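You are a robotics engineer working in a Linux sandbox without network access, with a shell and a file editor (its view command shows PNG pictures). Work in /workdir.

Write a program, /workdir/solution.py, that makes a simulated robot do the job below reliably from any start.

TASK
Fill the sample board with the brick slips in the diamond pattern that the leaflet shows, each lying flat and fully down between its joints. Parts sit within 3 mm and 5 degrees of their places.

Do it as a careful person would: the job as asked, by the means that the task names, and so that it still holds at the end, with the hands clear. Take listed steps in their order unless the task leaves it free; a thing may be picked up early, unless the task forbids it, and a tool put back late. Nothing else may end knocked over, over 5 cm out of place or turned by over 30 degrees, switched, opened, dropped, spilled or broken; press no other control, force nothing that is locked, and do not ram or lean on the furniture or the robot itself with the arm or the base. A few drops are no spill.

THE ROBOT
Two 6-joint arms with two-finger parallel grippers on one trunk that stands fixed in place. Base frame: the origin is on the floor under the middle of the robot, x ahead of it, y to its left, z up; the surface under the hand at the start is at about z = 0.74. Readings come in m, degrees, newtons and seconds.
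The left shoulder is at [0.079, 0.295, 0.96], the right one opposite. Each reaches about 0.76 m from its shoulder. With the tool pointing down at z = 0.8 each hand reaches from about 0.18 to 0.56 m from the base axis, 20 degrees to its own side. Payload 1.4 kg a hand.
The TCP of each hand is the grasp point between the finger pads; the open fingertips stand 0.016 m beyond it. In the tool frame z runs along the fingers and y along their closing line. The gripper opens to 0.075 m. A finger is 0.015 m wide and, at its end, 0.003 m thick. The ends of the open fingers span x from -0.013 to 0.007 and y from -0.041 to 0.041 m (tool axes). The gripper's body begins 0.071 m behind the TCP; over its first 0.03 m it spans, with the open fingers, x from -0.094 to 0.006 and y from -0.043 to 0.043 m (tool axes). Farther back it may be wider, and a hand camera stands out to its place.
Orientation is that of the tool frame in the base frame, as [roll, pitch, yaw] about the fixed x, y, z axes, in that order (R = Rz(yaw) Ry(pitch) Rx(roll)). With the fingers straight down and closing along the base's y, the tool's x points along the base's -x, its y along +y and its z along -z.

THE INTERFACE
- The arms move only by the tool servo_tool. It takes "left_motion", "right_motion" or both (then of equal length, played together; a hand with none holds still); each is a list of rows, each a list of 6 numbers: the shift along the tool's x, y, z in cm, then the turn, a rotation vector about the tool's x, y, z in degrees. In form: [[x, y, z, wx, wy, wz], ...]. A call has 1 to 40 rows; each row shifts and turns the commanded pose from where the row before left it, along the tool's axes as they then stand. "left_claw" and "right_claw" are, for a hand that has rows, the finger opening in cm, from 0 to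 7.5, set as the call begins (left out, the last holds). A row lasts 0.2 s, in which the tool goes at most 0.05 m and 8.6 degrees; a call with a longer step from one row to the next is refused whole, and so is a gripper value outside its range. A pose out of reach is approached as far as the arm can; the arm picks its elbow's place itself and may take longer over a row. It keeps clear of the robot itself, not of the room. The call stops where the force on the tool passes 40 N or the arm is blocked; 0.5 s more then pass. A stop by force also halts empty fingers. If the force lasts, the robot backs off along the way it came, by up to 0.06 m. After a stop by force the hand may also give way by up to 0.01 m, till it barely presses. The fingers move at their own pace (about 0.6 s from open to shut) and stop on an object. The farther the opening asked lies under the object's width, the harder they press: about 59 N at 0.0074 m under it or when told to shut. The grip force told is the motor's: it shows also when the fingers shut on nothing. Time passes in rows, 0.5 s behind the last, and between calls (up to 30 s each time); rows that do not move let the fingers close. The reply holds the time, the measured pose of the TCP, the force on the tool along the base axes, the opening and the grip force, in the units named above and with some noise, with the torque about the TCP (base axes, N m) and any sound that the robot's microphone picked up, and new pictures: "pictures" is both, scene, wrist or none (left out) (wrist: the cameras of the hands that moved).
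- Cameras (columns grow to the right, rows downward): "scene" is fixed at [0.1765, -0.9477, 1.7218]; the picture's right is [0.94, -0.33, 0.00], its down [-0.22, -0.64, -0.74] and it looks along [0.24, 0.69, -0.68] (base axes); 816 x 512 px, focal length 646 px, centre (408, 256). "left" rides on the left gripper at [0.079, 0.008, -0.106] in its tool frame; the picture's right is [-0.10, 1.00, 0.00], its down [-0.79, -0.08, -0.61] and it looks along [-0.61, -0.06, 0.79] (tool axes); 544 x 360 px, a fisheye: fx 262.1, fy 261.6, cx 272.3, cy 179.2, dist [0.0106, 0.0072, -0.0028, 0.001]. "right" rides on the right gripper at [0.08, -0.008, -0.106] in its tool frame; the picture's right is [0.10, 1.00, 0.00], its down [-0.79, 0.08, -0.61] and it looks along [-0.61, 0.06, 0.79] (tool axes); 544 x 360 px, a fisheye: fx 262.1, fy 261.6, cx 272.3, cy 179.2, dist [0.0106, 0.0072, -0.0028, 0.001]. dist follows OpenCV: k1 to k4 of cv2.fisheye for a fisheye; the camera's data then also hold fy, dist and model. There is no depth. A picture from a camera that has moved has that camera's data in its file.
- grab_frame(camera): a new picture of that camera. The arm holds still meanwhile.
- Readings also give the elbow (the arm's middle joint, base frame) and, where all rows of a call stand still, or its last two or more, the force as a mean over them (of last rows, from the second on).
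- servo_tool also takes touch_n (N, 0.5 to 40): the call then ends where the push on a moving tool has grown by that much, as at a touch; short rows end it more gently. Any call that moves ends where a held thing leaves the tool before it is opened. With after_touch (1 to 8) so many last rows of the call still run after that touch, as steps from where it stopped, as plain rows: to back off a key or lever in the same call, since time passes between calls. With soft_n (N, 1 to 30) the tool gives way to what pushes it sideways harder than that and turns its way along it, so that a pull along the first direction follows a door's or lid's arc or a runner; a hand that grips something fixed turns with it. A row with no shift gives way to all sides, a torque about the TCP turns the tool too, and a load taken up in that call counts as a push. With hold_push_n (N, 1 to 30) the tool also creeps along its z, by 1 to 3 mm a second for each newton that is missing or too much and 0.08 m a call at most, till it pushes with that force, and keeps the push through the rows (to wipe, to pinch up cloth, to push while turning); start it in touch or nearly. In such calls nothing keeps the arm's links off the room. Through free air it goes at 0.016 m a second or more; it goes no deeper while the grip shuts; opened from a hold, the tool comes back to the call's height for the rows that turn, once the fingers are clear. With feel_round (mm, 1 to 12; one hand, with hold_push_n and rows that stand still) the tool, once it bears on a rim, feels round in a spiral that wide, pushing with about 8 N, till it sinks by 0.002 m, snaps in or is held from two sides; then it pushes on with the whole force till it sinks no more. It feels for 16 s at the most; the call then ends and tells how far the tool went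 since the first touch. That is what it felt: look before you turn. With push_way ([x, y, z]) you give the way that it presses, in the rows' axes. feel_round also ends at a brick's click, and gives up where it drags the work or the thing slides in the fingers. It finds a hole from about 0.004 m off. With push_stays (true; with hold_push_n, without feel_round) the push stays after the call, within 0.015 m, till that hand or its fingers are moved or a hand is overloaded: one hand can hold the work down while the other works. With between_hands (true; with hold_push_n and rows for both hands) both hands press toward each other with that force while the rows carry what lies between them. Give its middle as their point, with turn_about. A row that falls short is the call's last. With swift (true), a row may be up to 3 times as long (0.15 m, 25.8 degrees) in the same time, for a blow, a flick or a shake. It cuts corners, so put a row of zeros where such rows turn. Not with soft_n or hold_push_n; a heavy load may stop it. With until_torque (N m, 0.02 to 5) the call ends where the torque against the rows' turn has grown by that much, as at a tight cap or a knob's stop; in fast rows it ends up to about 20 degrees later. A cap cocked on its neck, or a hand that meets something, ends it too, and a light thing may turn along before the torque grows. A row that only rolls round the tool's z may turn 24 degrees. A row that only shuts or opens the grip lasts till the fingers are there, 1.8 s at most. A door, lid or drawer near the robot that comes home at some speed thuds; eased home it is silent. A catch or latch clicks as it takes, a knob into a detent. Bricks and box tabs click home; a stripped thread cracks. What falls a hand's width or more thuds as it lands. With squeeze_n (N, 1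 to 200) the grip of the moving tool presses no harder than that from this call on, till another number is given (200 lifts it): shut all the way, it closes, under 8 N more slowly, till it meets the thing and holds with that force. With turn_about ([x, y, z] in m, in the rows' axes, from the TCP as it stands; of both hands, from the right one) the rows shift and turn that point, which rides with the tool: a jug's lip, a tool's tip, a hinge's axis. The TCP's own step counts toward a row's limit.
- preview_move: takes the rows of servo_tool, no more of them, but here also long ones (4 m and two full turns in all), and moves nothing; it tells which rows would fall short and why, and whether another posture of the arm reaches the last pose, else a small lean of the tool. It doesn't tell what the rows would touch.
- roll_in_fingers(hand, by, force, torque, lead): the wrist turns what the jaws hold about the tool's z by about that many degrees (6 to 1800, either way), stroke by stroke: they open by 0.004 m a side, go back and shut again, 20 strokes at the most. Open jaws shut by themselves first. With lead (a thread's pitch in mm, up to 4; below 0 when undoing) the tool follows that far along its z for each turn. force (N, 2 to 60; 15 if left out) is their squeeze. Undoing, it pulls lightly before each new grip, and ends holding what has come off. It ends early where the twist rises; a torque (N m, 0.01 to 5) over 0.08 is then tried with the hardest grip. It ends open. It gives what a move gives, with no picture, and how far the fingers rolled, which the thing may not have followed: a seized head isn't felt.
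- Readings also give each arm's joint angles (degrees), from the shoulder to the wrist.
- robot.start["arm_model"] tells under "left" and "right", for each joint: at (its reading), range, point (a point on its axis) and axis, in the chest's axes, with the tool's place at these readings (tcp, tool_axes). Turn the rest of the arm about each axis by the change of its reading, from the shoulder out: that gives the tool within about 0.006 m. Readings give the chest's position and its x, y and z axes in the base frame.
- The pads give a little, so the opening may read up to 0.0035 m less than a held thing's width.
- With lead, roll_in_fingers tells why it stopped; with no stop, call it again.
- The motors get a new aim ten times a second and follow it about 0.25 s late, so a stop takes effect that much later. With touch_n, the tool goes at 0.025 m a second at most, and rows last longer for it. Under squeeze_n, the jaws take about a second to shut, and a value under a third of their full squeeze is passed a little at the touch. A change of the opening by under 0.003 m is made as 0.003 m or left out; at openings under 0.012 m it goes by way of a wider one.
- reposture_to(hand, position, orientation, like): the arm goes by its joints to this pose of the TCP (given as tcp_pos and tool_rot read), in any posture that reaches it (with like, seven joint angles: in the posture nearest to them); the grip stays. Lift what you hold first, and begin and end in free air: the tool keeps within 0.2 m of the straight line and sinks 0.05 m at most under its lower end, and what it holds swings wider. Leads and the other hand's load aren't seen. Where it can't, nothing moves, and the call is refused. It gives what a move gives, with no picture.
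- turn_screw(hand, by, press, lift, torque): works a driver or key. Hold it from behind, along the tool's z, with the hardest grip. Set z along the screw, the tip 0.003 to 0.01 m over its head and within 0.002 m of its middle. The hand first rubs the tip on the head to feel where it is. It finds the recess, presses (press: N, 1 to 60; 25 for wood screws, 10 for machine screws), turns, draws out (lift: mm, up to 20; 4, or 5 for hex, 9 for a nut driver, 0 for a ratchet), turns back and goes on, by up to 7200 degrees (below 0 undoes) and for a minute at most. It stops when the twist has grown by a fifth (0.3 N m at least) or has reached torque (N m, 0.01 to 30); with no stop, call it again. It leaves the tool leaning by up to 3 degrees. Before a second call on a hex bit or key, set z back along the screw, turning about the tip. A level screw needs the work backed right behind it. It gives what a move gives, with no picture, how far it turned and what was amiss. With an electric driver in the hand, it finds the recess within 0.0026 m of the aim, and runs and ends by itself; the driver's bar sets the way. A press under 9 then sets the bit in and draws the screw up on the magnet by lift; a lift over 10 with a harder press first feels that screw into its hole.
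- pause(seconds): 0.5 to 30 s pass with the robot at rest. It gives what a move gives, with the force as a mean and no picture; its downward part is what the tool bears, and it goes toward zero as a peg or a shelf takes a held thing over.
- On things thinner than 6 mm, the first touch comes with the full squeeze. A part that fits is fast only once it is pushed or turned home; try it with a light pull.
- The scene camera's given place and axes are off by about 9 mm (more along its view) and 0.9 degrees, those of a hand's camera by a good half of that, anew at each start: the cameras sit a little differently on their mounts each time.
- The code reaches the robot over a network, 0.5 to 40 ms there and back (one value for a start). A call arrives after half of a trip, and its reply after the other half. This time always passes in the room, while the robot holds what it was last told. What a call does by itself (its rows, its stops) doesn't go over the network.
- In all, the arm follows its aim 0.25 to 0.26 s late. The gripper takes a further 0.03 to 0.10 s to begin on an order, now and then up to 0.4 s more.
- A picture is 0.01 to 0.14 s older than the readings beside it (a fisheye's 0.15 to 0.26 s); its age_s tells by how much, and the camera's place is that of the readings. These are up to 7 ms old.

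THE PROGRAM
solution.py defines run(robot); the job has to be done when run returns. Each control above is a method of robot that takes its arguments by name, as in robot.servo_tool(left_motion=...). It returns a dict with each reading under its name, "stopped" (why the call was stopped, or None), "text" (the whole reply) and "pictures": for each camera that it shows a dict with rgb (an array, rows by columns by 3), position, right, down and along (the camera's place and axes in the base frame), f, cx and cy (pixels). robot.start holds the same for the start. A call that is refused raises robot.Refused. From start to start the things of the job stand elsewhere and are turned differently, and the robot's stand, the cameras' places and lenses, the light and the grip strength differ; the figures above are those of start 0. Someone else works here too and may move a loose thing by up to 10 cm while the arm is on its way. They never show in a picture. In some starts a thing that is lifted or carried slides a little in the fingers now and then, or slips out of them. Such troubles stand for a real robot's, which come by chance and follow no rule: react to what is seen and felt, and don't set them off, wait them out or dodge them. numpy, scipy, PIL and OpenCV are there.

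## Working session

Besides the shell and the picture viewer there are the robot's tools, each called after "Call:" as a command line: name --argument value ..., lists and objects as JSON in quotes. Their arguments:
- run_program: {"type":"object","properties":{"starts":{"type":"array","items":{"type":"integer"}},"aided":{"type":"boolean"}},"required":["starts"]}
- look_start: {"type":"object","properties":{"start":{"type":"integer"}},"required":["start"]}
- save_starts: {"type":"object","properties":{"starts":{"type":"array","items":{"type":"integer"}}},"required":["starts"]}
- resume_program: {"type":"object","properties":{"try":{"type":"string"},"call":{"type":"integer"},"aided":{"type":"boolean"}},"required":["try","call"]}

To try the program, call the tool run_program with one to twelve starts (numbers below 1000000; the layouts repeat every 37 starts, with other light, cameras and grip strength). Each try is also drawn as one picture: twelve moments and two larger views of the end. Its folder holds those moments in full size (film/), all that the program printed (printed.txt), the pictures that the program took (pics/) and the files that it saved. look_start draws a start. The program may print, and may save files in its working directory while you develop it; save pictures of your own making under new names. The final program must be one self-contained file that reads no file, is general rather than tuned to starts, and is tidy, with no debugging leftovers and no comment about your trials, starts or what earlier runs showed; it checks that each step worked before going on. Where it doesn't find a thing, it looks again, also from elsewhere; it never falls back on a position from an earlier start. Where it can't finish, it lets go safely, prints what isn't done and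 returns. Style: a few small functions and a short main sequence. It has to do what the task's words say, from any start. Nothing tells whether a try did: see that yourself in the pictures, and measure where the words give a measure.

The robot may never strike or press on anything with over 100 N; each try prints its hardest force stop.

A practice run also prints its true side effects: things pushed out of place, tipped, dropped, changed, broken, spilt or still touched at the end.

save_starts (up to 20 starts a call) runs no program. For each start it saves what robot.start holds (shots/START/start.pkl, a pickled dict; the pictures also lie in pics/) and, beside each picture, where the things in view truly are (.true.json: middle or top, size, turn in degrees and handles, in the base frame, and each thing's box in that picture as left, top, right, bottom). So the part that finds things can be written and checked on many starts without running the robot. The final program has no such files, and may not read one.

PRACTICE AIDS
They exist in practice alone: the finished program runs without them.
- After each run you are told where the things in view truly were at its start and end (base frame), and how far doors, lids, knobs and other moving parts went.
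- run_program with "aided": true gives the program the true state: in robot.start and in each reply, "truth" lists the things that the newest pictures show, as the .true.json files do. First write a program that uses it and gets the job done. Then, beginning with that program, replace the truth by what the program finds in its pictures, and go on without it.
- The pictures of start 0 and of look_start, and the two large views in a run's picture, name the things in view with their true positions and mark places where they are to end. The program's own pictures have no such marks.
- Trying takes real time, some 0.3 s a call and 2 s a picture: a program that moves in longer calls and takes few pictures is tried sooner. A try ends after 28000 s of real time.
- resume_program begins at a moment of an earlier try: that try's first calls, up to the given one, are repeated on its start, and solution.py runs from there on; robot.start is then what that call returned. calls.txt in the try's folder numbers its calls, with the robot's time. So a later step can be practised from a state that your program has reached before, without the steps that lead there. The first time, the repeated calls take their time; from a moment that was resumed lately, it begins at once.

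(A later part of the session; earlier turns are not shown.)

View /workdir/v/a.png

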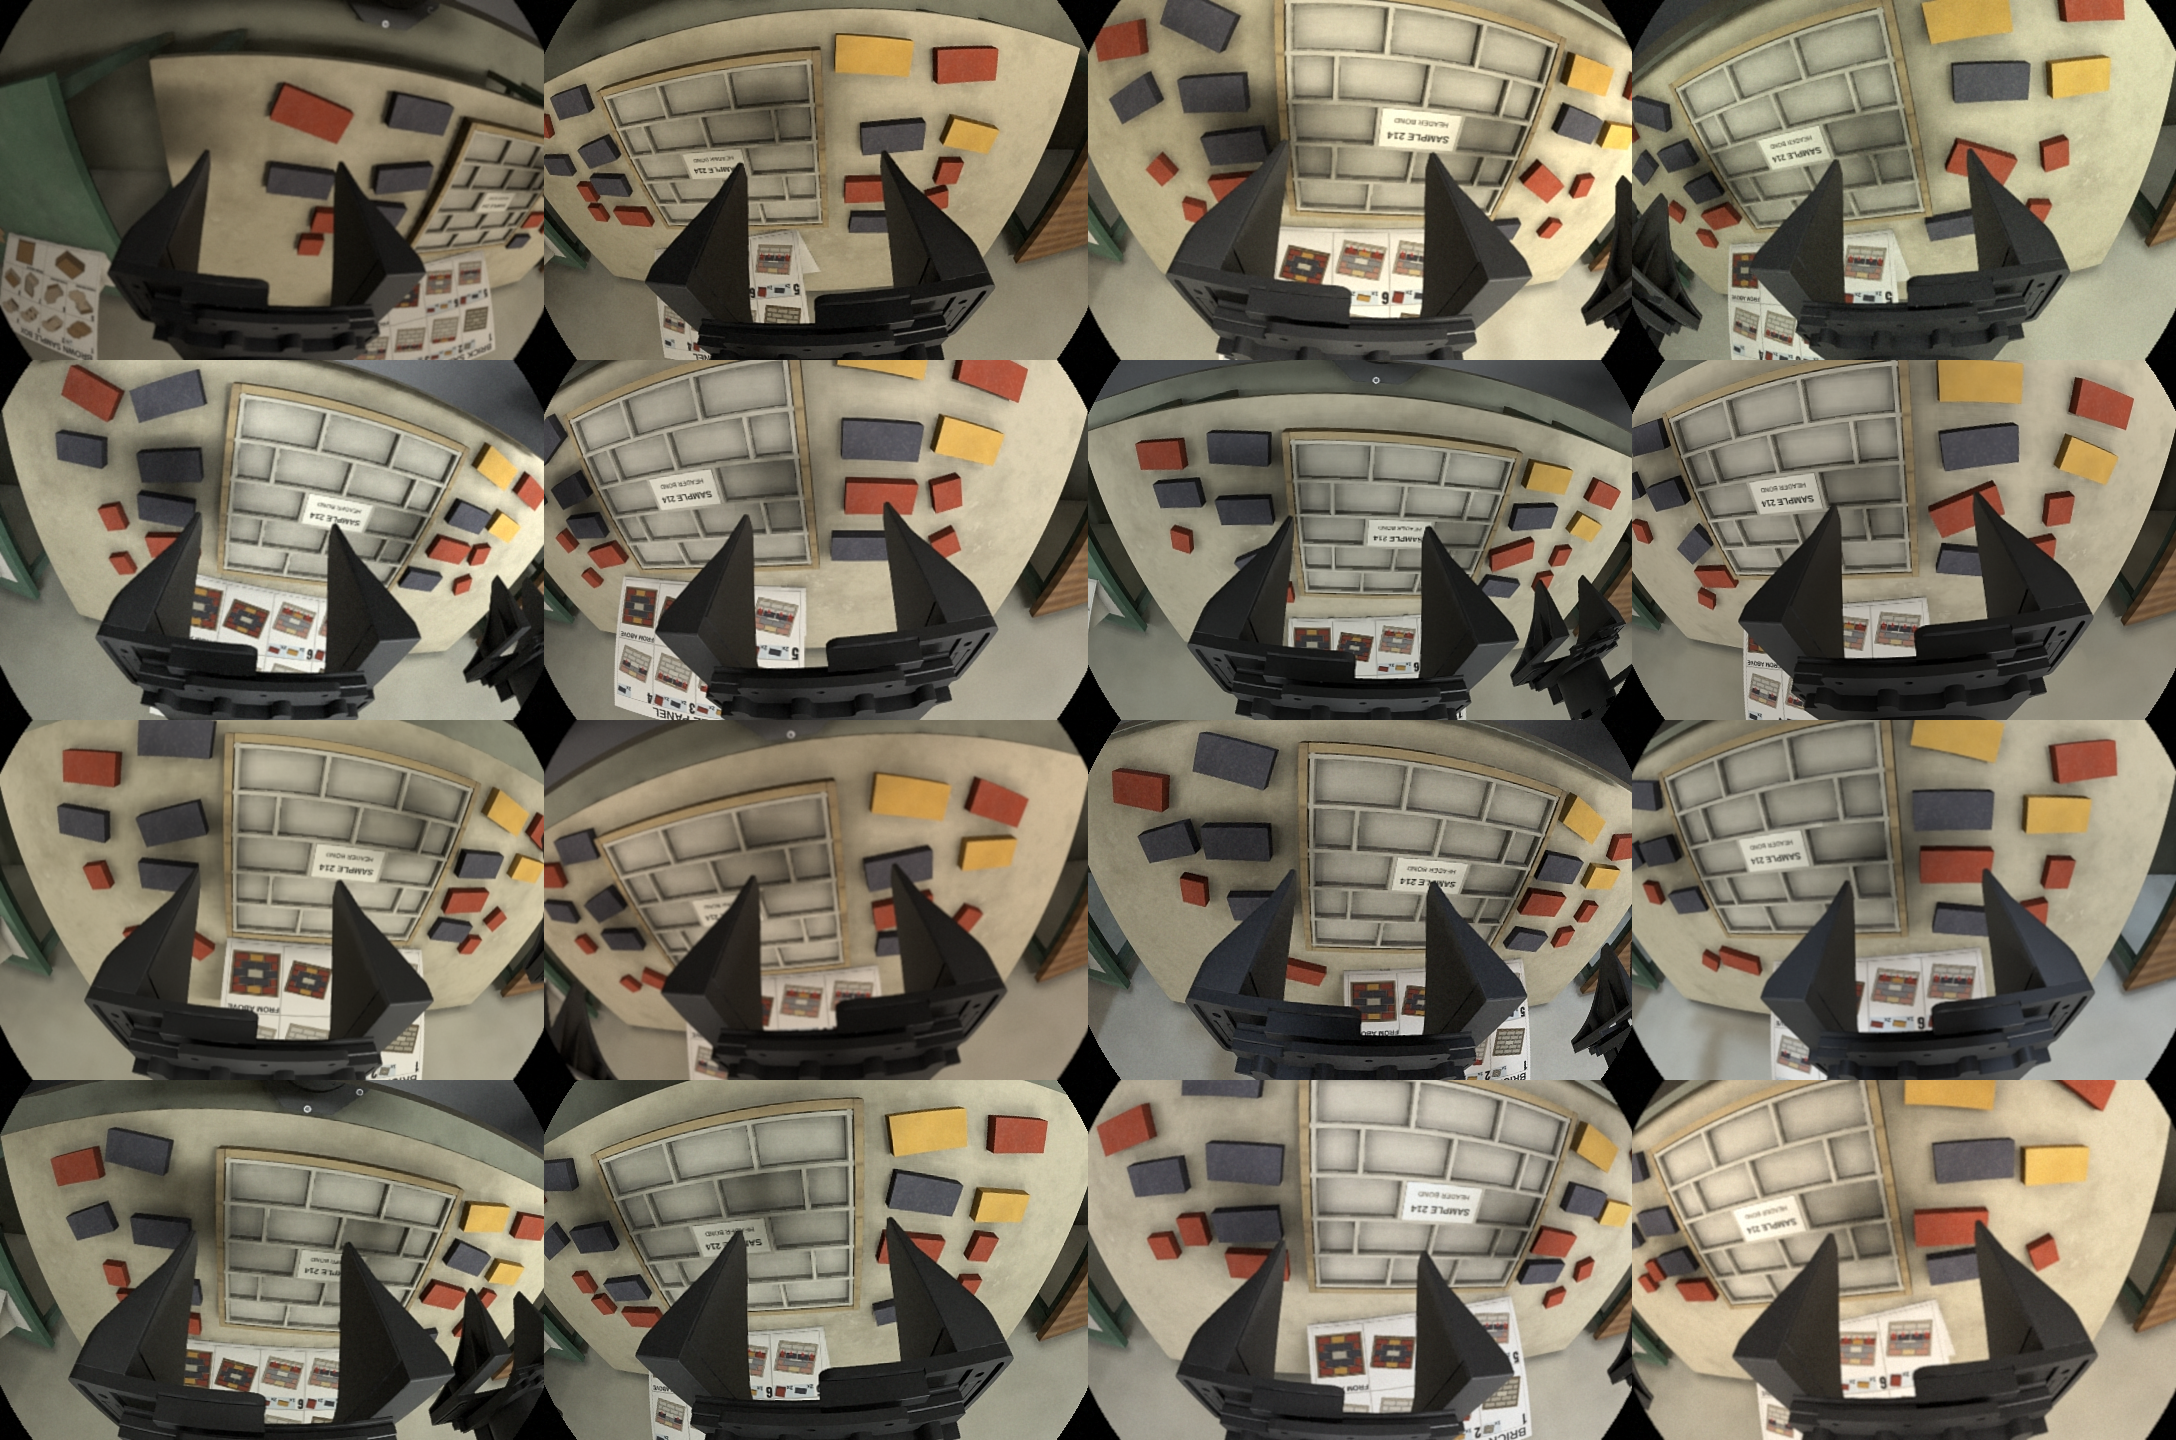

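View /workdir/v/b.png

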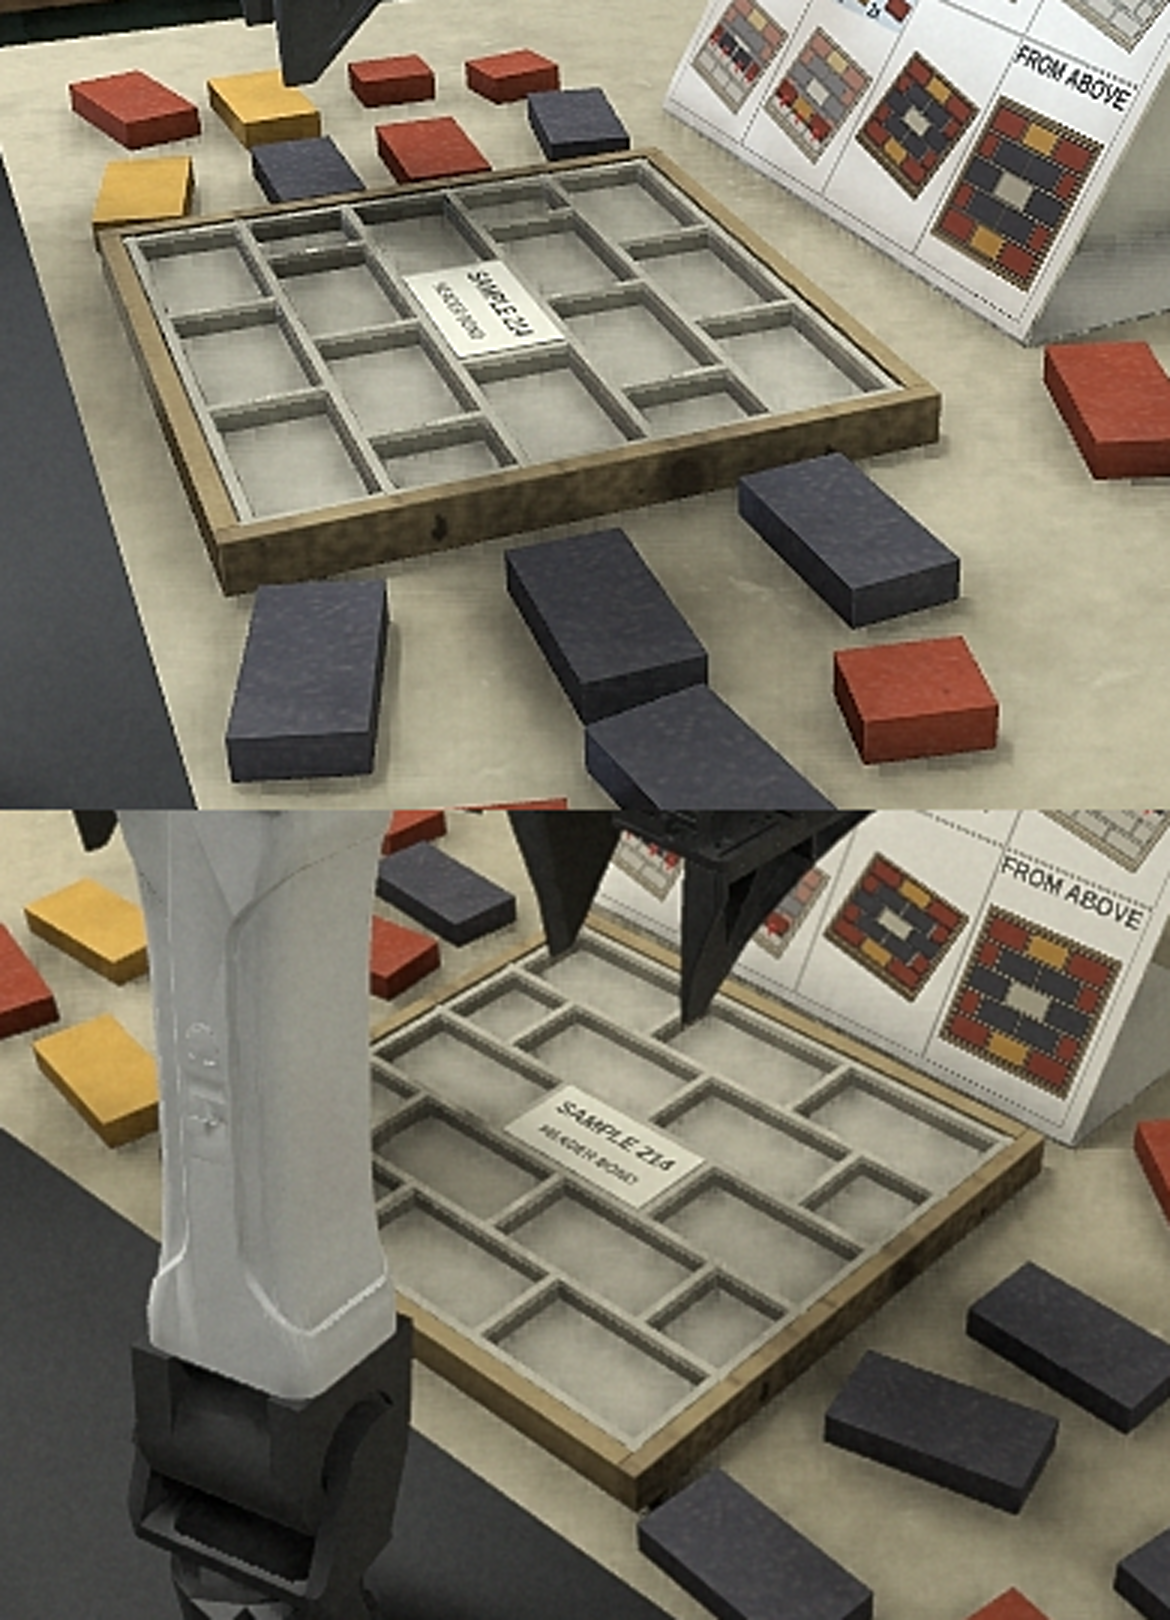

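```bash
cd /workdir; cat > lay.py <<'E'
import json,pickle,numpy as np
import cv2
def things(i):
    T={}
    for c in ['scene','left','right']:
        d=json.load(open(f'/workdir/shots/{i}/pics/000_{c}.true.json'))
        for t in d['things']: T[tuple(t['centre'])]=t
    return list(T.values())
if __name__=='__main__':
  ims=[]
  for i in range(20):
    T=things(i)
    s=pickle.load(open(f'shots/{i}/start.pkl','rb'))
    d=[min(np.hypot(t['centre'][0]-.06,t['centre'][1]-y) for y in(.3,-.3)) for t in T]
    print(i,len(T),np.round(sorted(d),2), s['chest position'], {t['centre'][2] for t in T}, s['arm_model']['left']['point'][0],{tuple(t['size']) for t in T})
    im=np.full((400,600,3),230,np.uint8)
    P=lambda x,y:(int(300-y*500),int(400-x*500))
    for t in T:
        c=np.array(t['centre'][:2]);a=np.radians(t['yaw']);u=np.array([np.cos(a),np.sin(a)]);v=np.array([-u[1],u[0]])
        pts=[P(*(c+u*t['size'][0]/2*p+v*t['size'][1]/2*q)) for p,q in[(1,1),(1,-1),(-1,-1),(-1,1)]]
        cv2.fillPoly(im,[np.array(pts)],{'r':(0,0,200),'y':(0,200,230),'g':(70,70,70)}[t['name'][0]])
    for y in(.3,-.3):
        cv2.circle(im,P(.06,y),int(.535*500),(255,0,0),1);cv2.circle(im,P(.06,y),3,(255,0,0),1)
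    cv2.putText(im,str(i),(10,20),0,.7,(0,0,0))
    ims.append(cv2.resize(im,None,fx=.75,fy=.75,interpolation=cv2.INTER_AREA))
  cv2.imwrite('v/a.png',np.vstack([np.hstack(ims[r*4:r*4+4]) for r in range(5)]))
E
python3 lay.py
```

```text
0 16 [0.26 0.27 0.28 0.3  0.38 0.39 0.4  0.42 0.46 0.47 0.49 0.5  0.55 0.55
 0.56 0.59] [-0.0001, 0.0001, 0.9601] {0.75} [0.06, 0.3, -0.0409] {(0.1, 0.05, 0.02), (0.045, 0.05, 0.02)}
1 16 [0.18 0.19 0.21 0.26 0.28 0.28 0.28 0.33 0.36 0.4  0.41 0.44 0.44 0.52
 0.53 0.54] [0.0, -0.0, 0.9599] {0.75} [0.06, 0.3, -0.0409] {(0.1, 0.05, 0.02), (0.045, 0.05, 0.02)}
2 16 [0.16 0.17 0.19 0.24 0.27 0.27 0.29 0.31 0.36 0.37 0.37 0.39 0.45 0.45
 0.48 0.52] [-0.0, 0.0001, 0.9602] {0.75} [0.06, 0.3, -0.0409] {(0.1, 0.05, 0.02), (0.045, 0.05, 0.02)}
3 16 [0.18 0.18 0.2  0.21 0.28 0.29 0.3  0.32 0.37 0.38 0.39 0.44 0.5  0.5
 0.52 0.54] [0.0001, 0.0, 0.96] {0.75} [0.06, 0.3, -0.0409] {(0.1, 0.05, 0.02), (0.045, 0.05, 0.02)}
4 16 [0.23 0.24 0.25 0.29 0.31 0.32 0.34 0.36 0.42 0.42 0.43 0.45 0.51 0.51
 0.54 0.62] [-0.0001, -0.0001, 0.9602] {0.75} [0.06, 0.3, -0.0409] {(0.1, 0.05, 0.02), (0.045, 0.05, 0.02)}
5 16 [0.16 0.17 0.19 0.26 0.28 0.28 0.29 0.33 0.35 0.36 0.37 0.4  0.45 0.47
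 0.48 0.49] [0.0, -0.0001, 0.96] {0.75} [0.06, 0.3, -0.0409] {(0.1, 0.05, 0.02), (0.045, 0.05, 0.02)}
6 16 [0.17 0.18 0.21 0.23 0.28 0.29 0.29 0.31 0.37 0.37 0.4  0.45 0.46 0.46
 0.53 0.55] [-0.0, 0.0002, 0.96] {0.75} [0.06, 0.3, -0.0409] {(0.1, 0.05, 0.02), (0.045, 0.05, 0.02)}
7 16 [0.13 0.14 0.16 0.21 0.22 0.23 0.26 0.28 0.3  0.3  0.33 0.38 0.39 0.42
 0.45 0.49] [0.0001, -0.0001, 0.9599] {0.75} [0.06, 0.3, -0.0409] {(0.1, 0.05, 0.02), (0.045, 0.05, 0.02)}
8 16 [0.17 0.17 0.24 0.27 0.29 0.31 0.31 0.34 0.37 0.4  0.4  0.44 0.44 0.46
 0.47 0.53] [-0.0001, 0.0001, 0.96] {0.75} [0.06, 0.3, -0.0409] {(0.1, 0.05, 0.02), (0.045, 0.05, 0.02)}
9 16 [0.26 0.27 0.3  0.31 0.37 0.38 0.38 0.41 0.46 0.47 0.48 0.48 0.55 0.56
 0.56 0.59] [-0.0002, 0.0001, 0.96] {0.75} [0.06, 0.3, -0.0409] {(0.1, 0.05, 0.02), (0.045, 0.05, 0.02)}
10 16 [0.26 0.28 0.31 0.32 0.38 0.38 0.4  0.43 0.47 0.48 0.49 0.5  0.55 0.56
 0.58 0.63] [-0.0, 0.0, 0.9599] {0.75} [0.06, 0.3, -0.0409] {(0.1, 0.05, 0.02), (0.045, 0.05, 0.02)}
11 16 [0.22 0.23 0.29 0.32 0.33 0.33 0.36 0.41 0.42 0.43 0.48 0.51 0.52 0.53
 0.6  0.62] [0.0, -0.0001, 0.9601] {0.75} [0.06, 0.3, -0.0409] {(0.1, 0.05, 0.02), (0.045, 0.05, 0.02)}
12 16 [0.24 0.24 0.26 0.33 0.33 0.34 0.36 0.42 0.42 0.44 0.45 0.52 0.54 0.54
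 0.58 0.58] [0.0001, -0.0001, 0.9598] {0.75} [0.06, 0.3, -0.0409] {(0.1, 0.05, 0.02), (0.045, 0.05, 0.02)}
13 16 [0.21 0.24 0.26 0.3  0.32 0.33 0.36 0.39 0.43 0.44 0.46 0.48 0.51 0.54
 0.57 0.6 ] [-0.0, 0.0001, 0.96] {0.75} [0.06, 0.3, -0.0409] {(0.1, 0.05, 0.02), (0.045, 0.05, 0.02)}
14 16 [0.19 0.19 0.22 0.28 0.29 0.31 0.31 0.34 0.36 0.37 0.42 0.44 0.47 0.5
 0.58 0.6 ] [0.0, -0.0001, 0.9598] {0.75} [0.06, 0.3, -0.0409] {(0.1, 0.05, 0.02), (0.045, 0.05, 0.02)}
15 16 [0.29 0.29 0.29 0.3  0.36 0.38 0.39 0.4  0.45 0.5  0.51 0.53 0.57 0.59
 0.61 0.62] [0.0001, -0.0002, 0.96] {0.75} [0.06, 0.3, -0.0409] {(0.1, 0.05, 0.02), (0.045, 0.05, 0.02)}
16 16 [0.21 0.24 0.25 0.26 0.33 0.34 0.35 0.36 0.42 0.43 0.45 0.46 0.51 0.53
 0.55 0.56] [-0.0002, 0.0001, 0.9601] {0.75} [0.06, 0.3, -0.0409] {(0.1, 0.05, 0.02), (0.045, 0.05, 0.02)}
17 16 [0.24 0.25 0.27 0.27 0.34 0.34 0.35 0.36 0.41 0.42 0.43 0.49 0.51 0.51
 0.52 0.63] [-0.0001, -0.0001, 0.9601] {0.75} [0.06, 0.3, -0.0409] {(0.1, 0.05, 0.02), (0.045, 0.05, 0.02)}
18 16 [0.17 0.2  0.2  0.25 0.27 0.28 0.28 0.32 0.36 0.36 0.39 0.4  0.45 0.45
 0.49 0.49] [-0.0002, -0.0, 0.9599] {0.75} [0.06, 0.3, -0.0409] {(0.1, 0.05, 0.02), (0.045, 0.05, 0.02)}
19 16 [0.13 0.14 0.15 0.21 0.23 0.24 0.24 0.28 0.31 0.32 0.33 0.33 0.4  0.41
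 0.44 0.45] [0.0001, -0.0, 0.9597] {0.75} [0.06, 0.3, -0.0409] {(0.1, 0.05, 0.02), (0.045, 0.05, 0.02)}
```

View /workdir/v/a.png

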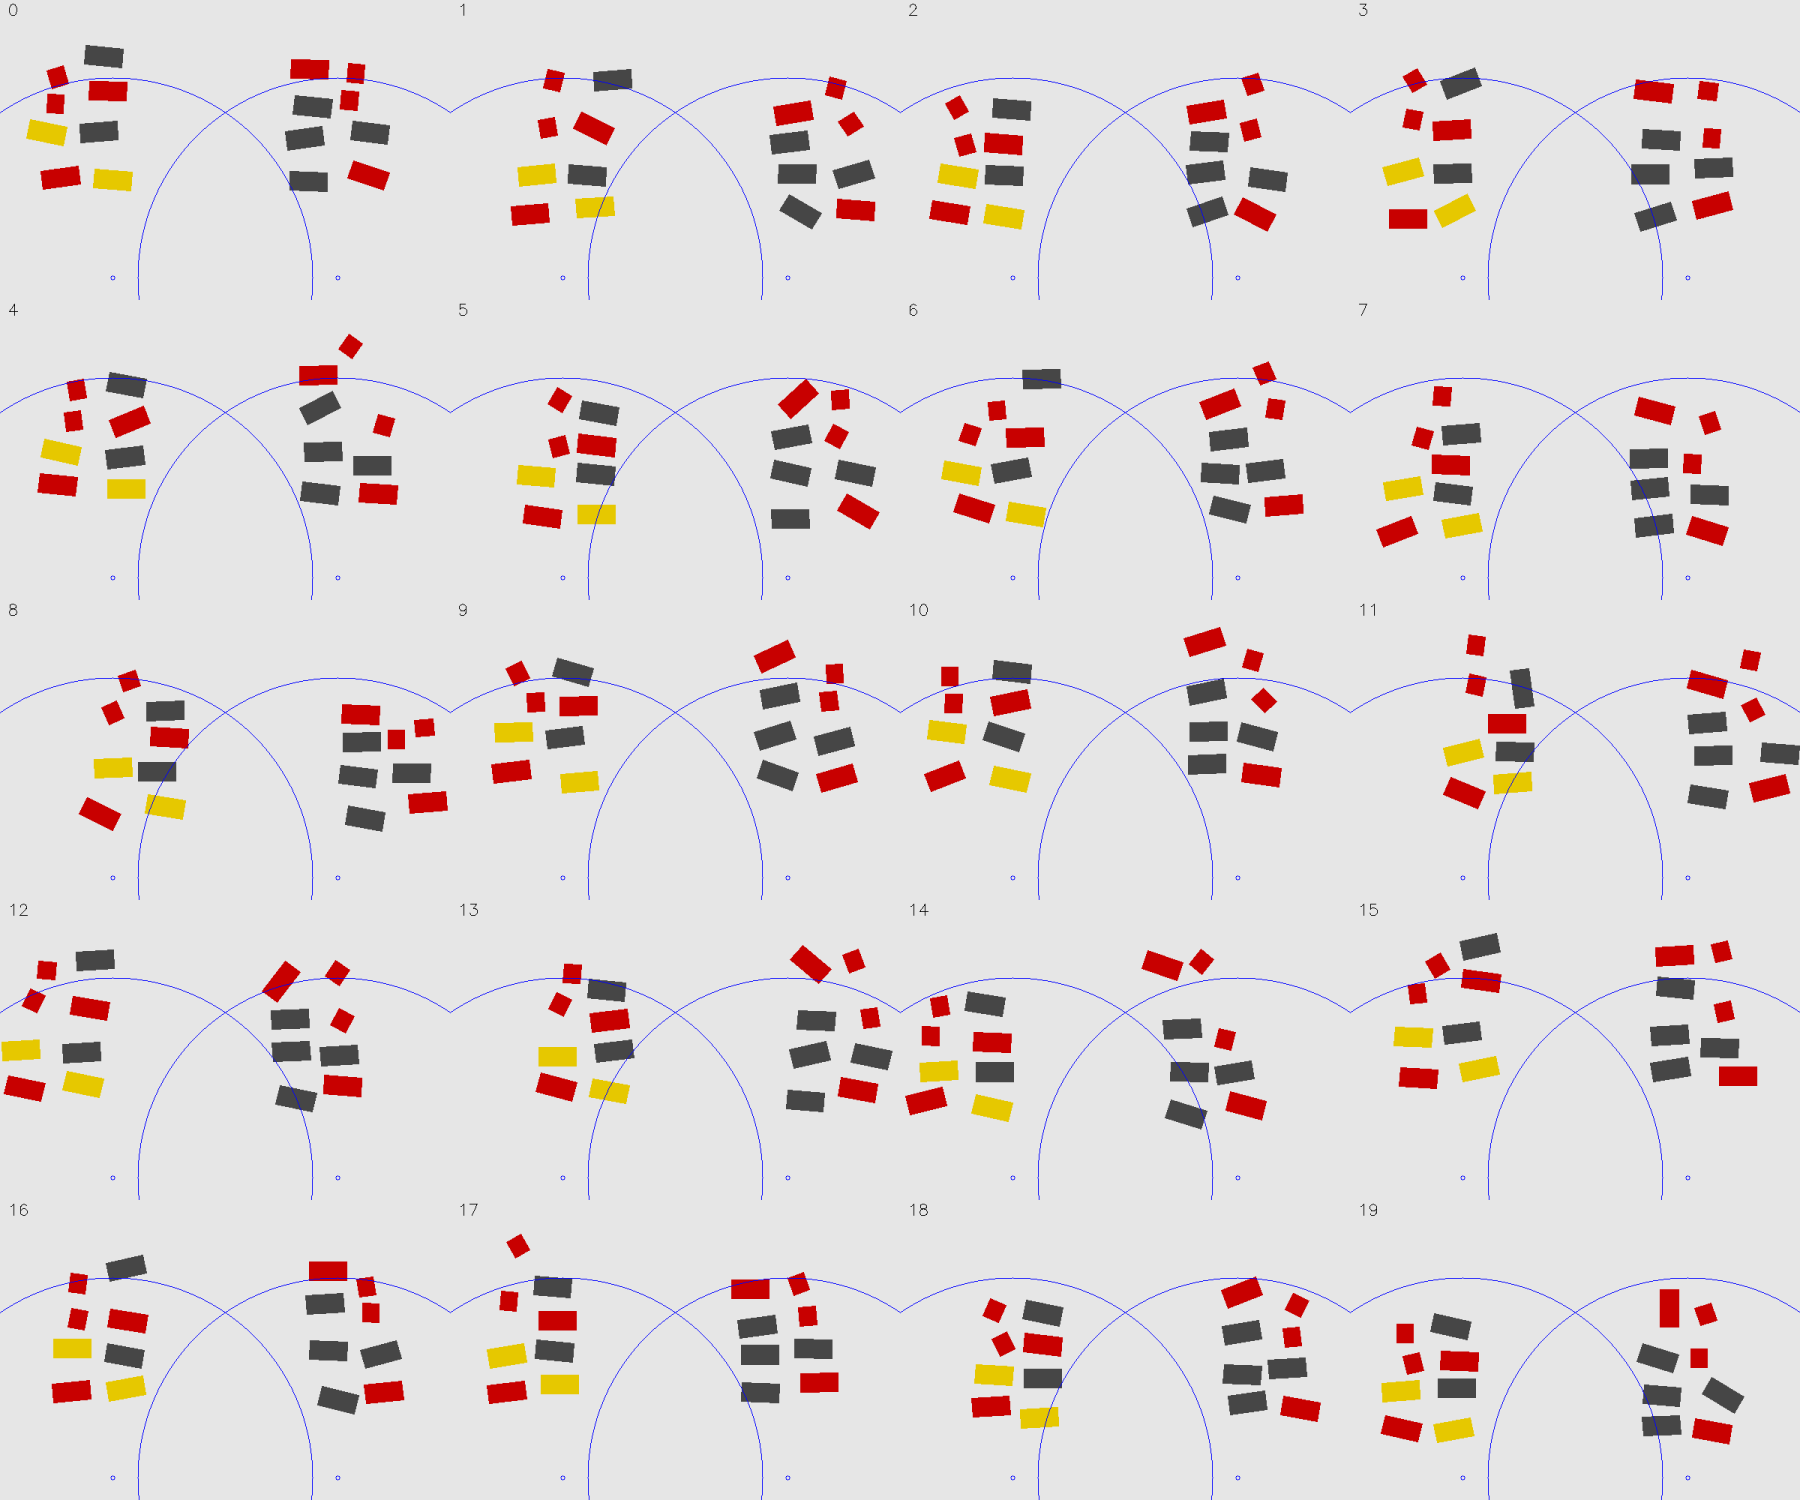

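```bash
cd /workdir; cat > tk.py <<'E'
import json,pickle,numpy as np,cv2
from scipy.spatial.transform import Rotation as Rot
def load(i): return pickle.load(open(f'/workdir/shots/{i}/start.pkl','rb'))
def camT(p):
    T=np.eye(4);R=np.stack([p['right'],p['down'],p['along']],1);u,_,v=np.linalg.svd(R);T[:3,:3]=u@v;T[:3,3]=p['position'];return T
def projc(p,X):
    X=np.asarray(X,float)
    if p.get('model')=='fisheye':
        r=np.hypot(X[...,0],X[...,1])+1e-12;th=np.arctan2(r,X[...,2]);k=p['dist'];t2=th*th
        d=th*(1+t2*(k[0]+t2*(k[1]+t2*(k[2]+t2*k[3]))))/r
        return np.stack([p['f']*X[...,0]*d+p['cx'],p['fy']*X[...,1]*d+p['cy']],-1)
    return np.stack([p['f']*X[...,0]/X[...,2]+p['cx'],p['f']*X[...,1]/X[...,2]+p['cy']],-1)
def proj(p,X,T=None):
    T=camT(p) if T is None else T
    return projc(p,(np.asarray(X)-T[:3,3])@T[:3,:3])
def top(p,z,x0,x1,y0,y1,res,T=None):
    xs=np.arange(x1,x0,-res);ys=np.arange(y1,y0,-res)
    X=np.stack(np.broadcast_arrays(xs[:,None],ys[None,:],z),-1)
    uv=proj(p,X,T).astype(np.float32)
    return cv2.remap(p['rgb'],uv[...,0],uv[...,1],cv2.INTER_CUBIC)
E
python3 -c "
from tk import *
o=[]
for i,c in [(8,'right'),(14,'right'),(4,'scene'),(2,'right'),(1,'right'),(2,'left')]:
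    p=load(i)['pictures'][c]
    o.append(top(p,.76,.15,.65,-.3,.3,.001)[...,::-1])
cv2.imwrite('v/a.png',np.vstack([np.hstack(o[:3]),np.hstack(o[3:])]))
for i in range(8):
  for c in ['left','right','scene']:
    p=load(i)['pictures'][c];print(i,c,{k:v for k,v in p.items() if k in('f','fy','cx','cy','dist')},p['rgb'].shape)
"
```

```text
0 left {'f': 262.1, 'cx': 272.3, 'cy': 179.2, 'fy': 261.6, 'dist': array([ 0.0106,  0.0072, -0.0028,  0.001 ])} (360, 544, 3)
0 right {'f': 262.1, 'cx': 272.3, 'cy': 179.2, 'fy': 261.6, 'dist': array([ 0.0106,  0.0072, -0.0028,  0.001 ])} (360, 544, 3)
0 scene {'f': 646.0, 'cx': 408.0, 'cy': 256.0} (512, 816, 3)
1 left {'f': 262.1, 'cx': 272.3, 'cy': 179.2, 'fy': 261.6, 'dist': array([ 0.0106,  0.0072, -0.0028,  0.001 ])} (360, 544, 3)
1 right {'f': 262.1, 'cx': 272.3, 'cy': 179.2, 'fy': 261.6, 'dist': array([ 0.0106,  0.0072, -0.0028,  0.001 ])} (360, 544, 3)
1 scene {'f': 597.1, 'cx': 408.0, 'cy': 256.0} (512, 816, 3)
2 left {'f': 262.1, 'cx': 272.3, 'cy': 179.2, 'fy': 261.6, 'dist': array([ 0.0106,  0.0072, -0.0028,  0.001 ])} (360, 544, 3)
2 right {'f': 262.1, 'cx': 272.3, 'cy': 179.2, 'fy': 261.6, 'dist': array([ 0.0106,  0.0072, -0.0028,  0.001 ])} (360, 544, 3)
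2 scene {'f': 416.4, 'cx': 408.0, 'cy': 256.0} (512, 816, 3)
3 left {'f': 262.1, 'cx': 272.3, 'cy': 179.2, 'fy': 261.6, 'dist': array([ 0.0106,  0.0072, -0.0028,  0.001 ])} (360, 544, 3)
3 right {'f': 262.1, 'cx': 272.3, 'cy': 179.2, 'fy': 261.6, 'dist': array([ 0.0106,  0.0072, -0.0028,  0.001 ])} (360, 544, 3)
3 scene {'f': 703.4, 'cx': 408.0, 'cy': 256.0} (512, 816, 3)
4 left {'f': 262.1, 'cx': 272.3, 'cy': 179.2, 'fy': 261.6, 'dist': array([ 0.0106,  0.0072, -0.0028,  0.001 ])} (360, 544, 3)
4 right {'f': 262.1, 'cx': 272.3, 'cy': 179.2, 'fy': 261.6, 'dist': array([ 0.0106,  0.0072, -0.0028,  0.001 ])} (360, 544, 3)
4 scene {'f': 703.4, 'cx': 408.0, 'cy': 256.0} (512, 816, 3)
5 left {'f': 262.1, 'cx': 272.3, 'cy': 179.2, 'fy': 261.6, 'dist': array([ 0.0106,  0.0072, -0.0028,  0.001 ])} (360, 544, 3)
5 right {'f': 262.1, 'cx': 272.3, 'cy': 179.2, 'fy': 261.6, 'dist': array([ 0.0106,  0.0072, -0.0028,  0.001 ])} (360, 544, 3)
5 scene {'f': 615.1, 'cx': 408.0, 'cy': 256.0} (512, 816, 3)
6 left {'f': 262.1, 'cx': 272.3, 'cy': 179.2, 'fy': 261.6, 'dist': array([ 0.0106,  0.0072, -0.0028,  0.001 ])} (360, 544, 3)
6 right {'f': 262.1, 'cx': 272.3, 'cy': 179.2, 'fy': 261.6, 'dist': array([ 0.0106,  0.0072, -0.0028,  0.001 ])} (360, 544, 3)
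6 scene {'f': 703.4, 'cx': 408.0, 'cy': 256.0} (512, 816, 3)
7 left {'f': 262.1, 'cx': 272.3, 'cy': 179.2, 'fy': 261.6, 'dist': array([ 0.0106,  0.0072, -0.0028,  0.001 ])} (360, 544, 3)
7 right {'f': 262.1, 'cx': 272.3, 'cy': 179.2, 'fy': 261.6, 'dist': array([ 0.0106,  0.0072, -0.0028,  0.001 ])} (360, 544, 3)
7 scene {'f': 703.4, 'cx': 408.0, 'cy': 256.0} (512, 816, 3)
```

View /workdir/v/a.png

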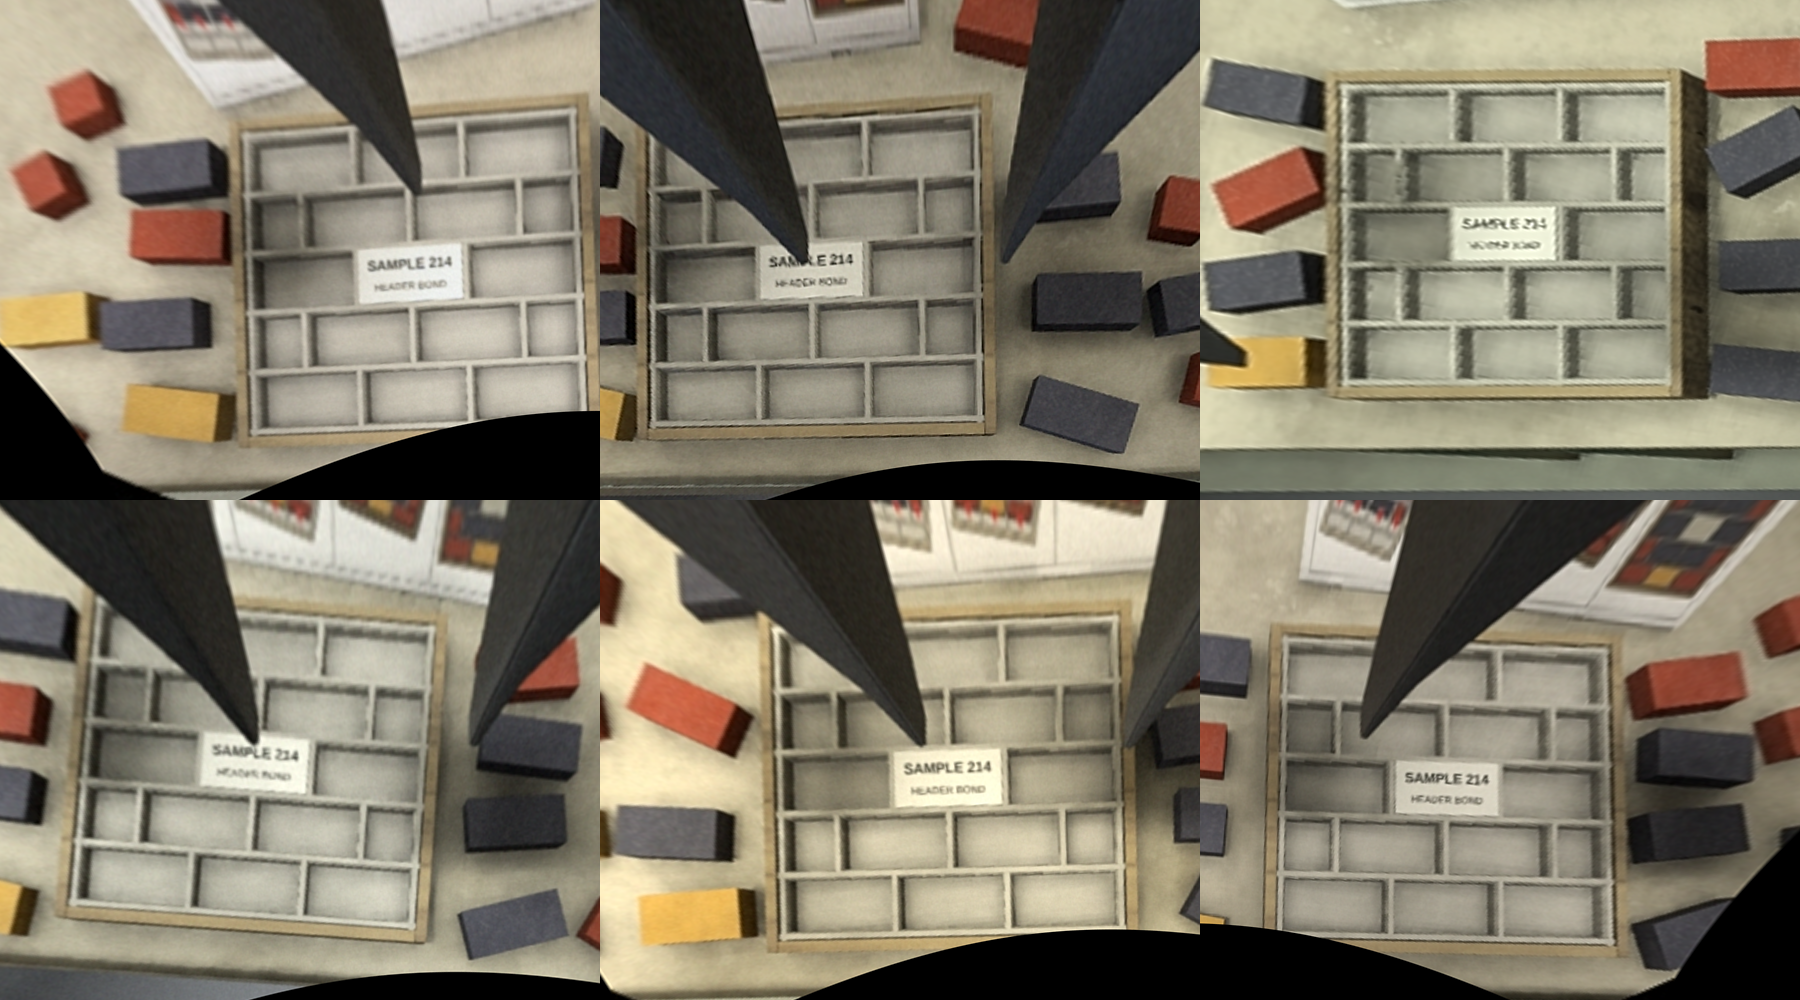

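```bash
cd /workdir; cat > solution.py <<'E'
import numpy as np, pickle
from scipy.spatial.transform import Rotation as Rot
LOG=[]
def pose(r,h):
    T=np.eye(4);T[:3,:3]=Rot.from_euler('xyz',r[h+'_tool_rot'],degrees=True).as_matrix();T[:3,3]=r[h+'_tcp_pos'];return T
def mk(p,yaw,lean=0,tilt=0):
    T=np.eye(4);T[:3,:3]=(Rot.from_euler('z',yaw,degrees=True)*Rot.from_euler('x',180,degrees=True)*Rot.from_euler('y',lean,degrees=True)*Rot.from_euler('x',tilt,degrees=True)).as_matrix();T[:3,3]=p;return T
def rows(A,B,step=.03,ang=7):
    rv=Rot.from_matrix(A[:3,:3].T@B[:3,:3]).as_rotvec();d=B[:3,3]-A[:3,3]
    n=int(max(1,np.ceil(np.linalg.norm(d)/step),np.ceil(np.degrees(np.linalg.norm(rv))/ang)))
    out=[]
    for i in range(n):
        R=A[:3,:3]@Rot.from_rotvec(rv*i/n).as_matrix()
        out.append(list(R.T@d/n*100)+list(np.degrees(rv/n)))
    return [[float(x) for x in r] for r in out]
def run(robot):
    st={'r':robot.start}
    LOG.append(('start',{},robot.start))
    cmd={h:pose(robot.start,h) for h in('left','right')}
    def call(n,**k):
        r=getattr(robot,n)(**k);LOG.append((n,k,r));return r
    def go(h,T,pic='wrist',**k):
        r=call('servo_tool',**{h+'_motion':rows(cmd[h],T)},pictures=pic,**k);cmd[h]=T
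        M=pose(r,h)
        print(h,np.round(T[:3,3],3),'err mm',np.round((M[:3,3]-T[:3,3])*1000,1),'deg',np.round(Rot.from_matrix(M[:3,:3]@T[:3,:3].T).as_rotvec(degrees=True),2),r[h+'_joint angles'],r[h+'_ft_force'],r['stopped'],r['t'])
        return r
    r=call('preview_move',left_motion=rows(cmd['left'],mk([.58,0,.8],90),1,100));print(r)
    r=go('left',mk([.40,.25,.92],90));print(r['text']);print({k:v for k,v in r.items() if k not in('pictures','text')})
    r=call('grab_frame',camera='left');print(r.keys(),r['text'])
    for p in [[.45,.1,.92],[.45,.05,.86],[.45,.05,.82],[.45,.05,.80],[.40,.05,.80],[.35,.05,.80],[.35,.1,.80],[.35,.15,.80],[.45,.15,.80],[.5,.15,.80],[.5,.15,.83],[.4,.3,.83],[.35,.3,.80],[.3,.3,.80],[.3,.4,.80],[.3,.4,.9]]:
        go('left',mk(p,90))
    go('left',mk([.302,.4,.9],90),'none')
    go('left',mk([.304,.4,.9],90),'none')
    go('left',mk([.306,.4,.9],90),'none')
    go('left',mk([.308,.4,.9],90),'none')
    go('left',mk([.308,.402,.9],90),'none')
    go('left',mk([.308,.404,.9],90),'none')
    go('left',mk([.308,.406,.9],90),'none')
    go('left',mk([.308,.404,.9],90),'none')
    go('left',mk([.308,.402,.9],90),'none')
    go('left',mk([.308,.400,.9],90),'none')
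    go('left',mk([.308,.400,.902],90),'none')
    go('left',mk([.308,.400,.904],90),'none')
    go('left',mk([.308,.400,.906],90),'none')
    go('left',mk([.308,.400,.904],90),'none')
    go('left',mk([.308,.400,.902],90),'none')
    go('left',mk([.308,.400,.900],90),'none')
    for i in range(3): go('left',mk([.308,.400,.900],90),'none')
    for p in [[.35,-.3,.92],[.45,-.1,.92],[.45,-.05,.86],[.45,-.05,.82],[.45,-.05,.80],[.35,-.05,.80],[.35,0,.80],[.35,-.1,.80],[.35,-.3,.85]]:
        go('right',mk(p,-90))
    pickle.dump(LOG,open('log.pkl','wb'))
E
```

```text
(no output)
```

Call:
run_program --starts '[0]' --aided true

```text
start 0: the program ran to its end; ended at 49 s after 47 calls; force stops 0; side effects: none; picture: runs/003_start0/film.png
truly, at the start (base frame, m): red brick slip middle [0.615, -0.226, 0.75], turned -92.0 degrees; yellow brick slip middle [0.446, 0.475, 0.75], turned -101.0 degrees; red brick slip middle [0.332, -0.383, 0.75], turned -109.0 degrees; red half slip middle [0.604, -0.349, 0.75], turned -94.0 degrees; grey brick slip middle [0.448, 0.336, 0.75], turned -86.0 degrees; grey brick slip middle [0.431, -0.213, 0.75], turned -82.0 degrees; red half slip middle [0.594, 0.446, 0.75], turned -74.0 degrees; grey brick slip middle [0.446, -0.387, 0.75], turned -97.0 degrees; grey brick slip middle [0.515, -0.234, 0.75], turned 84.0 degrees; red half slip middle [0.532, -0.332, 0.75], turned -95.0 degrees; grey brick slip middle [0.649, 0.323, 0.75], turned -95.0 degrees; grey brick slip middle [0.316, -0.223, 0.75], turned -92.0 degrees; red half slip middle [0.523, 0.452, 0.75], turned -92.0 degrees; red brick slip middle [0.557, 0.312, 0.75], turned -92.0 degrees; yellow brick slip middle [0.32, 0.299, 0.75],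 turned -94.0 degrees; red brick slip middle [0.326, 0.438, 0.75], turned -82.0 degrees
truly, at the end (base frame, m): red brick slip middle [0.615, -0.226, 0.75], turned -92.0 degrees; yellow brick slip middle [0.446, 0.475, 0.75], turned -101.0 degrees; red brick slip middle [0.332, -0.383, 0.75], turned -109.0 degrees; red half slip middle [0.604, -0.349, 0.75], turned -94.0 degrees; grey brick slip middle [0.448, 0.336, 0.75], turned -86.0 degrees; grey brick slip middle [0.431, -0.213, 0.75], turned -82.0 degrees; red half slip middle [0.594, 0.446, 0.75], turned -74.0 degrees; grey brick slip middle [0.446, -0.387, 0.75], turned -97.0 degrees; grey brick slip middle [0.515, -0.234, 0.75], turned 84.0 degrees; red half slip middle [0.532, -0.332, 0.75], turned -95.0 degrees; grey brick slip middle [0.649, 0.323, 0.75], turned -95.0 degrees; grey brick slip middle [0.316, -0.223, 0.75], turned -92.0 degrees; red half slip middle [0.523, 0.452, 0.75], turned -92.0 degrees; red brick slip middle [0.557, 0.312, 0.75], turned -92.0 degrees; yellow brick slip middle [0.32, 0.299, 0.75], turned -94.0 degrees; red brick slip middle [0.326, 0.438, 0.75], turned -82.0 degrees
 mm [-2.6  1.3 -2.3] deg [0.3 0.4 0. ] [-12.9, -0.9, 0.0, 124.2, 57.1, 90.4, -102.9] [-2.0, 0.1, -0.8] None 29.4
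left [0.308 0.4   0.904] err mm [-3.4  1.  -3. ] deg [0.2 0.7 0. ] [-12.9, -1.0, 0.0, 123.9, 57.7, 90.4, -102.9] [-1.3, -0.4, -0.5] None 30.1
left [0.308 0.4   0.906] err mm [-3.3  0.4 -3.3] deg [0.2 0.8 0. ] [-12.8, -1.0, 0.0, 123.6, 58.2, 90.3, -102.8] [-1.2, 0.6, -1.4] None 30.8
left [0.308 0.4   0.904] err mm [-3.2  0.7 -1.3] deg [0.2 0.7 0. ] [-12.9, -1.0, 0.0, 123.6, 58.1, 90.4, -102.8] [0.3, -0.1, -0.9] None 31.6
left [0.308 0.4   0.902] err mm [-1.4  1.2  0.3] deg [0.3 0.4 0. ] [-12.8, -1.0, 0.0, 123.6, 57.7, 90.3, -102.8] [0.6, 0.6, -0.2] None 32.3
left [0.308 0.4   0.9  ] err mm [0.1 1.6 2.7] deg [ 0.4 -0.   0. ] [-12.8, -1.0, 0.0, 123.6, 57.3, 90.3, -102.8] [-0.1, 0.6, -0.4] None 33.0
left [0.308 0.4   0.9  ] err mm [0.1 1.5 2.7] deg [ 0.4 -0.   0. ] [-12.8, -1.0, 0.0, 123.6, 57.3, 90.3, -102.8] [0.7, 0.6, 0.1] None 33.8
left [0.308 0.4   0.9  ] err mm [0.1 1.5 2.7] deg [ 0.4 -0.   0. ] [-12.8, -1.0, 0.0, 123.6, 57.3, 90.3, -102.8] [-0.2, 0.8, 0.1] None 34.5
left [0.308 0.4   0.9  ] err mm [0.1 1.5 2.7] deg [ 0.4 -0.   0. ] [-12.8, -1.0, 0.0, 123.6, 57.3, 90.3, -102.8] [0.2, 0.1, 0.9] None 35.3
right [ 0.35 -0.3   0.92] err mm [ 0.2 -1.2  2.5] deg [ 0.2 -0.1 -0.5] [8.3, 6.1, 0.0, 111.4, 62.3, 89.9, -81.2] [-1.6, -0.2, 0.6] None 38.4
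right [ 0.45 -0.1   0.92] err mm [-1.5 -0.3  3.2] deg [ 0.5 -0.1 -0.1] [32.0, 44.6, 0.0, 55.5, 79.5, 89.6, -57.9] [-2.8, -3.7, -2.1] None 40.6
right [ 0.45 -0.05  0.86] err mm [-0.9 -1.   4.4] deg [ 0.5  0.1 -0.1] [36.8, 54.2, 0.0, 51.7, 73.9, 89.6, -53.1] [1.7, 1.1, 0.5] None 41.7
right [ 0.45 -0.05  0.82] err mm [1.2 1.  7.3] deg [ 0.8 -0.4 -0.1] [36.9, 55.6, 0.0, 57.5, 66.1, 89.6, -53.0] [-3.1, -2.3, 0.7] None 42.8
right [ 0.45 -0.05  0.8 ] err mm [1.7 2.1 7.1] deg [ 0.9 -0.4 -0.1] [36.9, 57.0, 0.0, 59.5, 62.6, 89.6, -52.9] [-0.1, 0.5, 0.4] None 43.5
right [ 0.35 -0.05  0.8 ] err mm [-0.6 -0.1 -4.4] deg [-0.1  0.8 -0.1] [45.2, 41.4, 0.0, 91.4, 47.9, 89.5, -44.7] [2.5, 3.1, -0.7] None 44.9
right [0.35 0.   0.8 ] err mm [-1.1 -0.4  2.8] deg [ 0.6  0.2 -0.1] [49.7, 47.3, 0.0, 78.7, 53.7, 89.4, -40.2] [-2.9, -3.0, 0.1] None 45.8
right [ 0.35 -0.1   0.8 ] err mm [-1.7  1.8 -2.3] deg [ 0.   0.7 -0.3] [40.2, 34.8, 0.0, 102.4, 43.3, 89.5, -49.5] [2.3, 2.0, -0.6] None 47.1
right [ 0.35 -0.3   0.85] err mm [ 2.3  2.1 -0.8] deg [ 0.1 -0.1 -0.3] [8.9, 12.7, 0.0, 121.5, 45.7, 89.9, -80.8] [1.7, 1.3, -1.1] None 49.1
```

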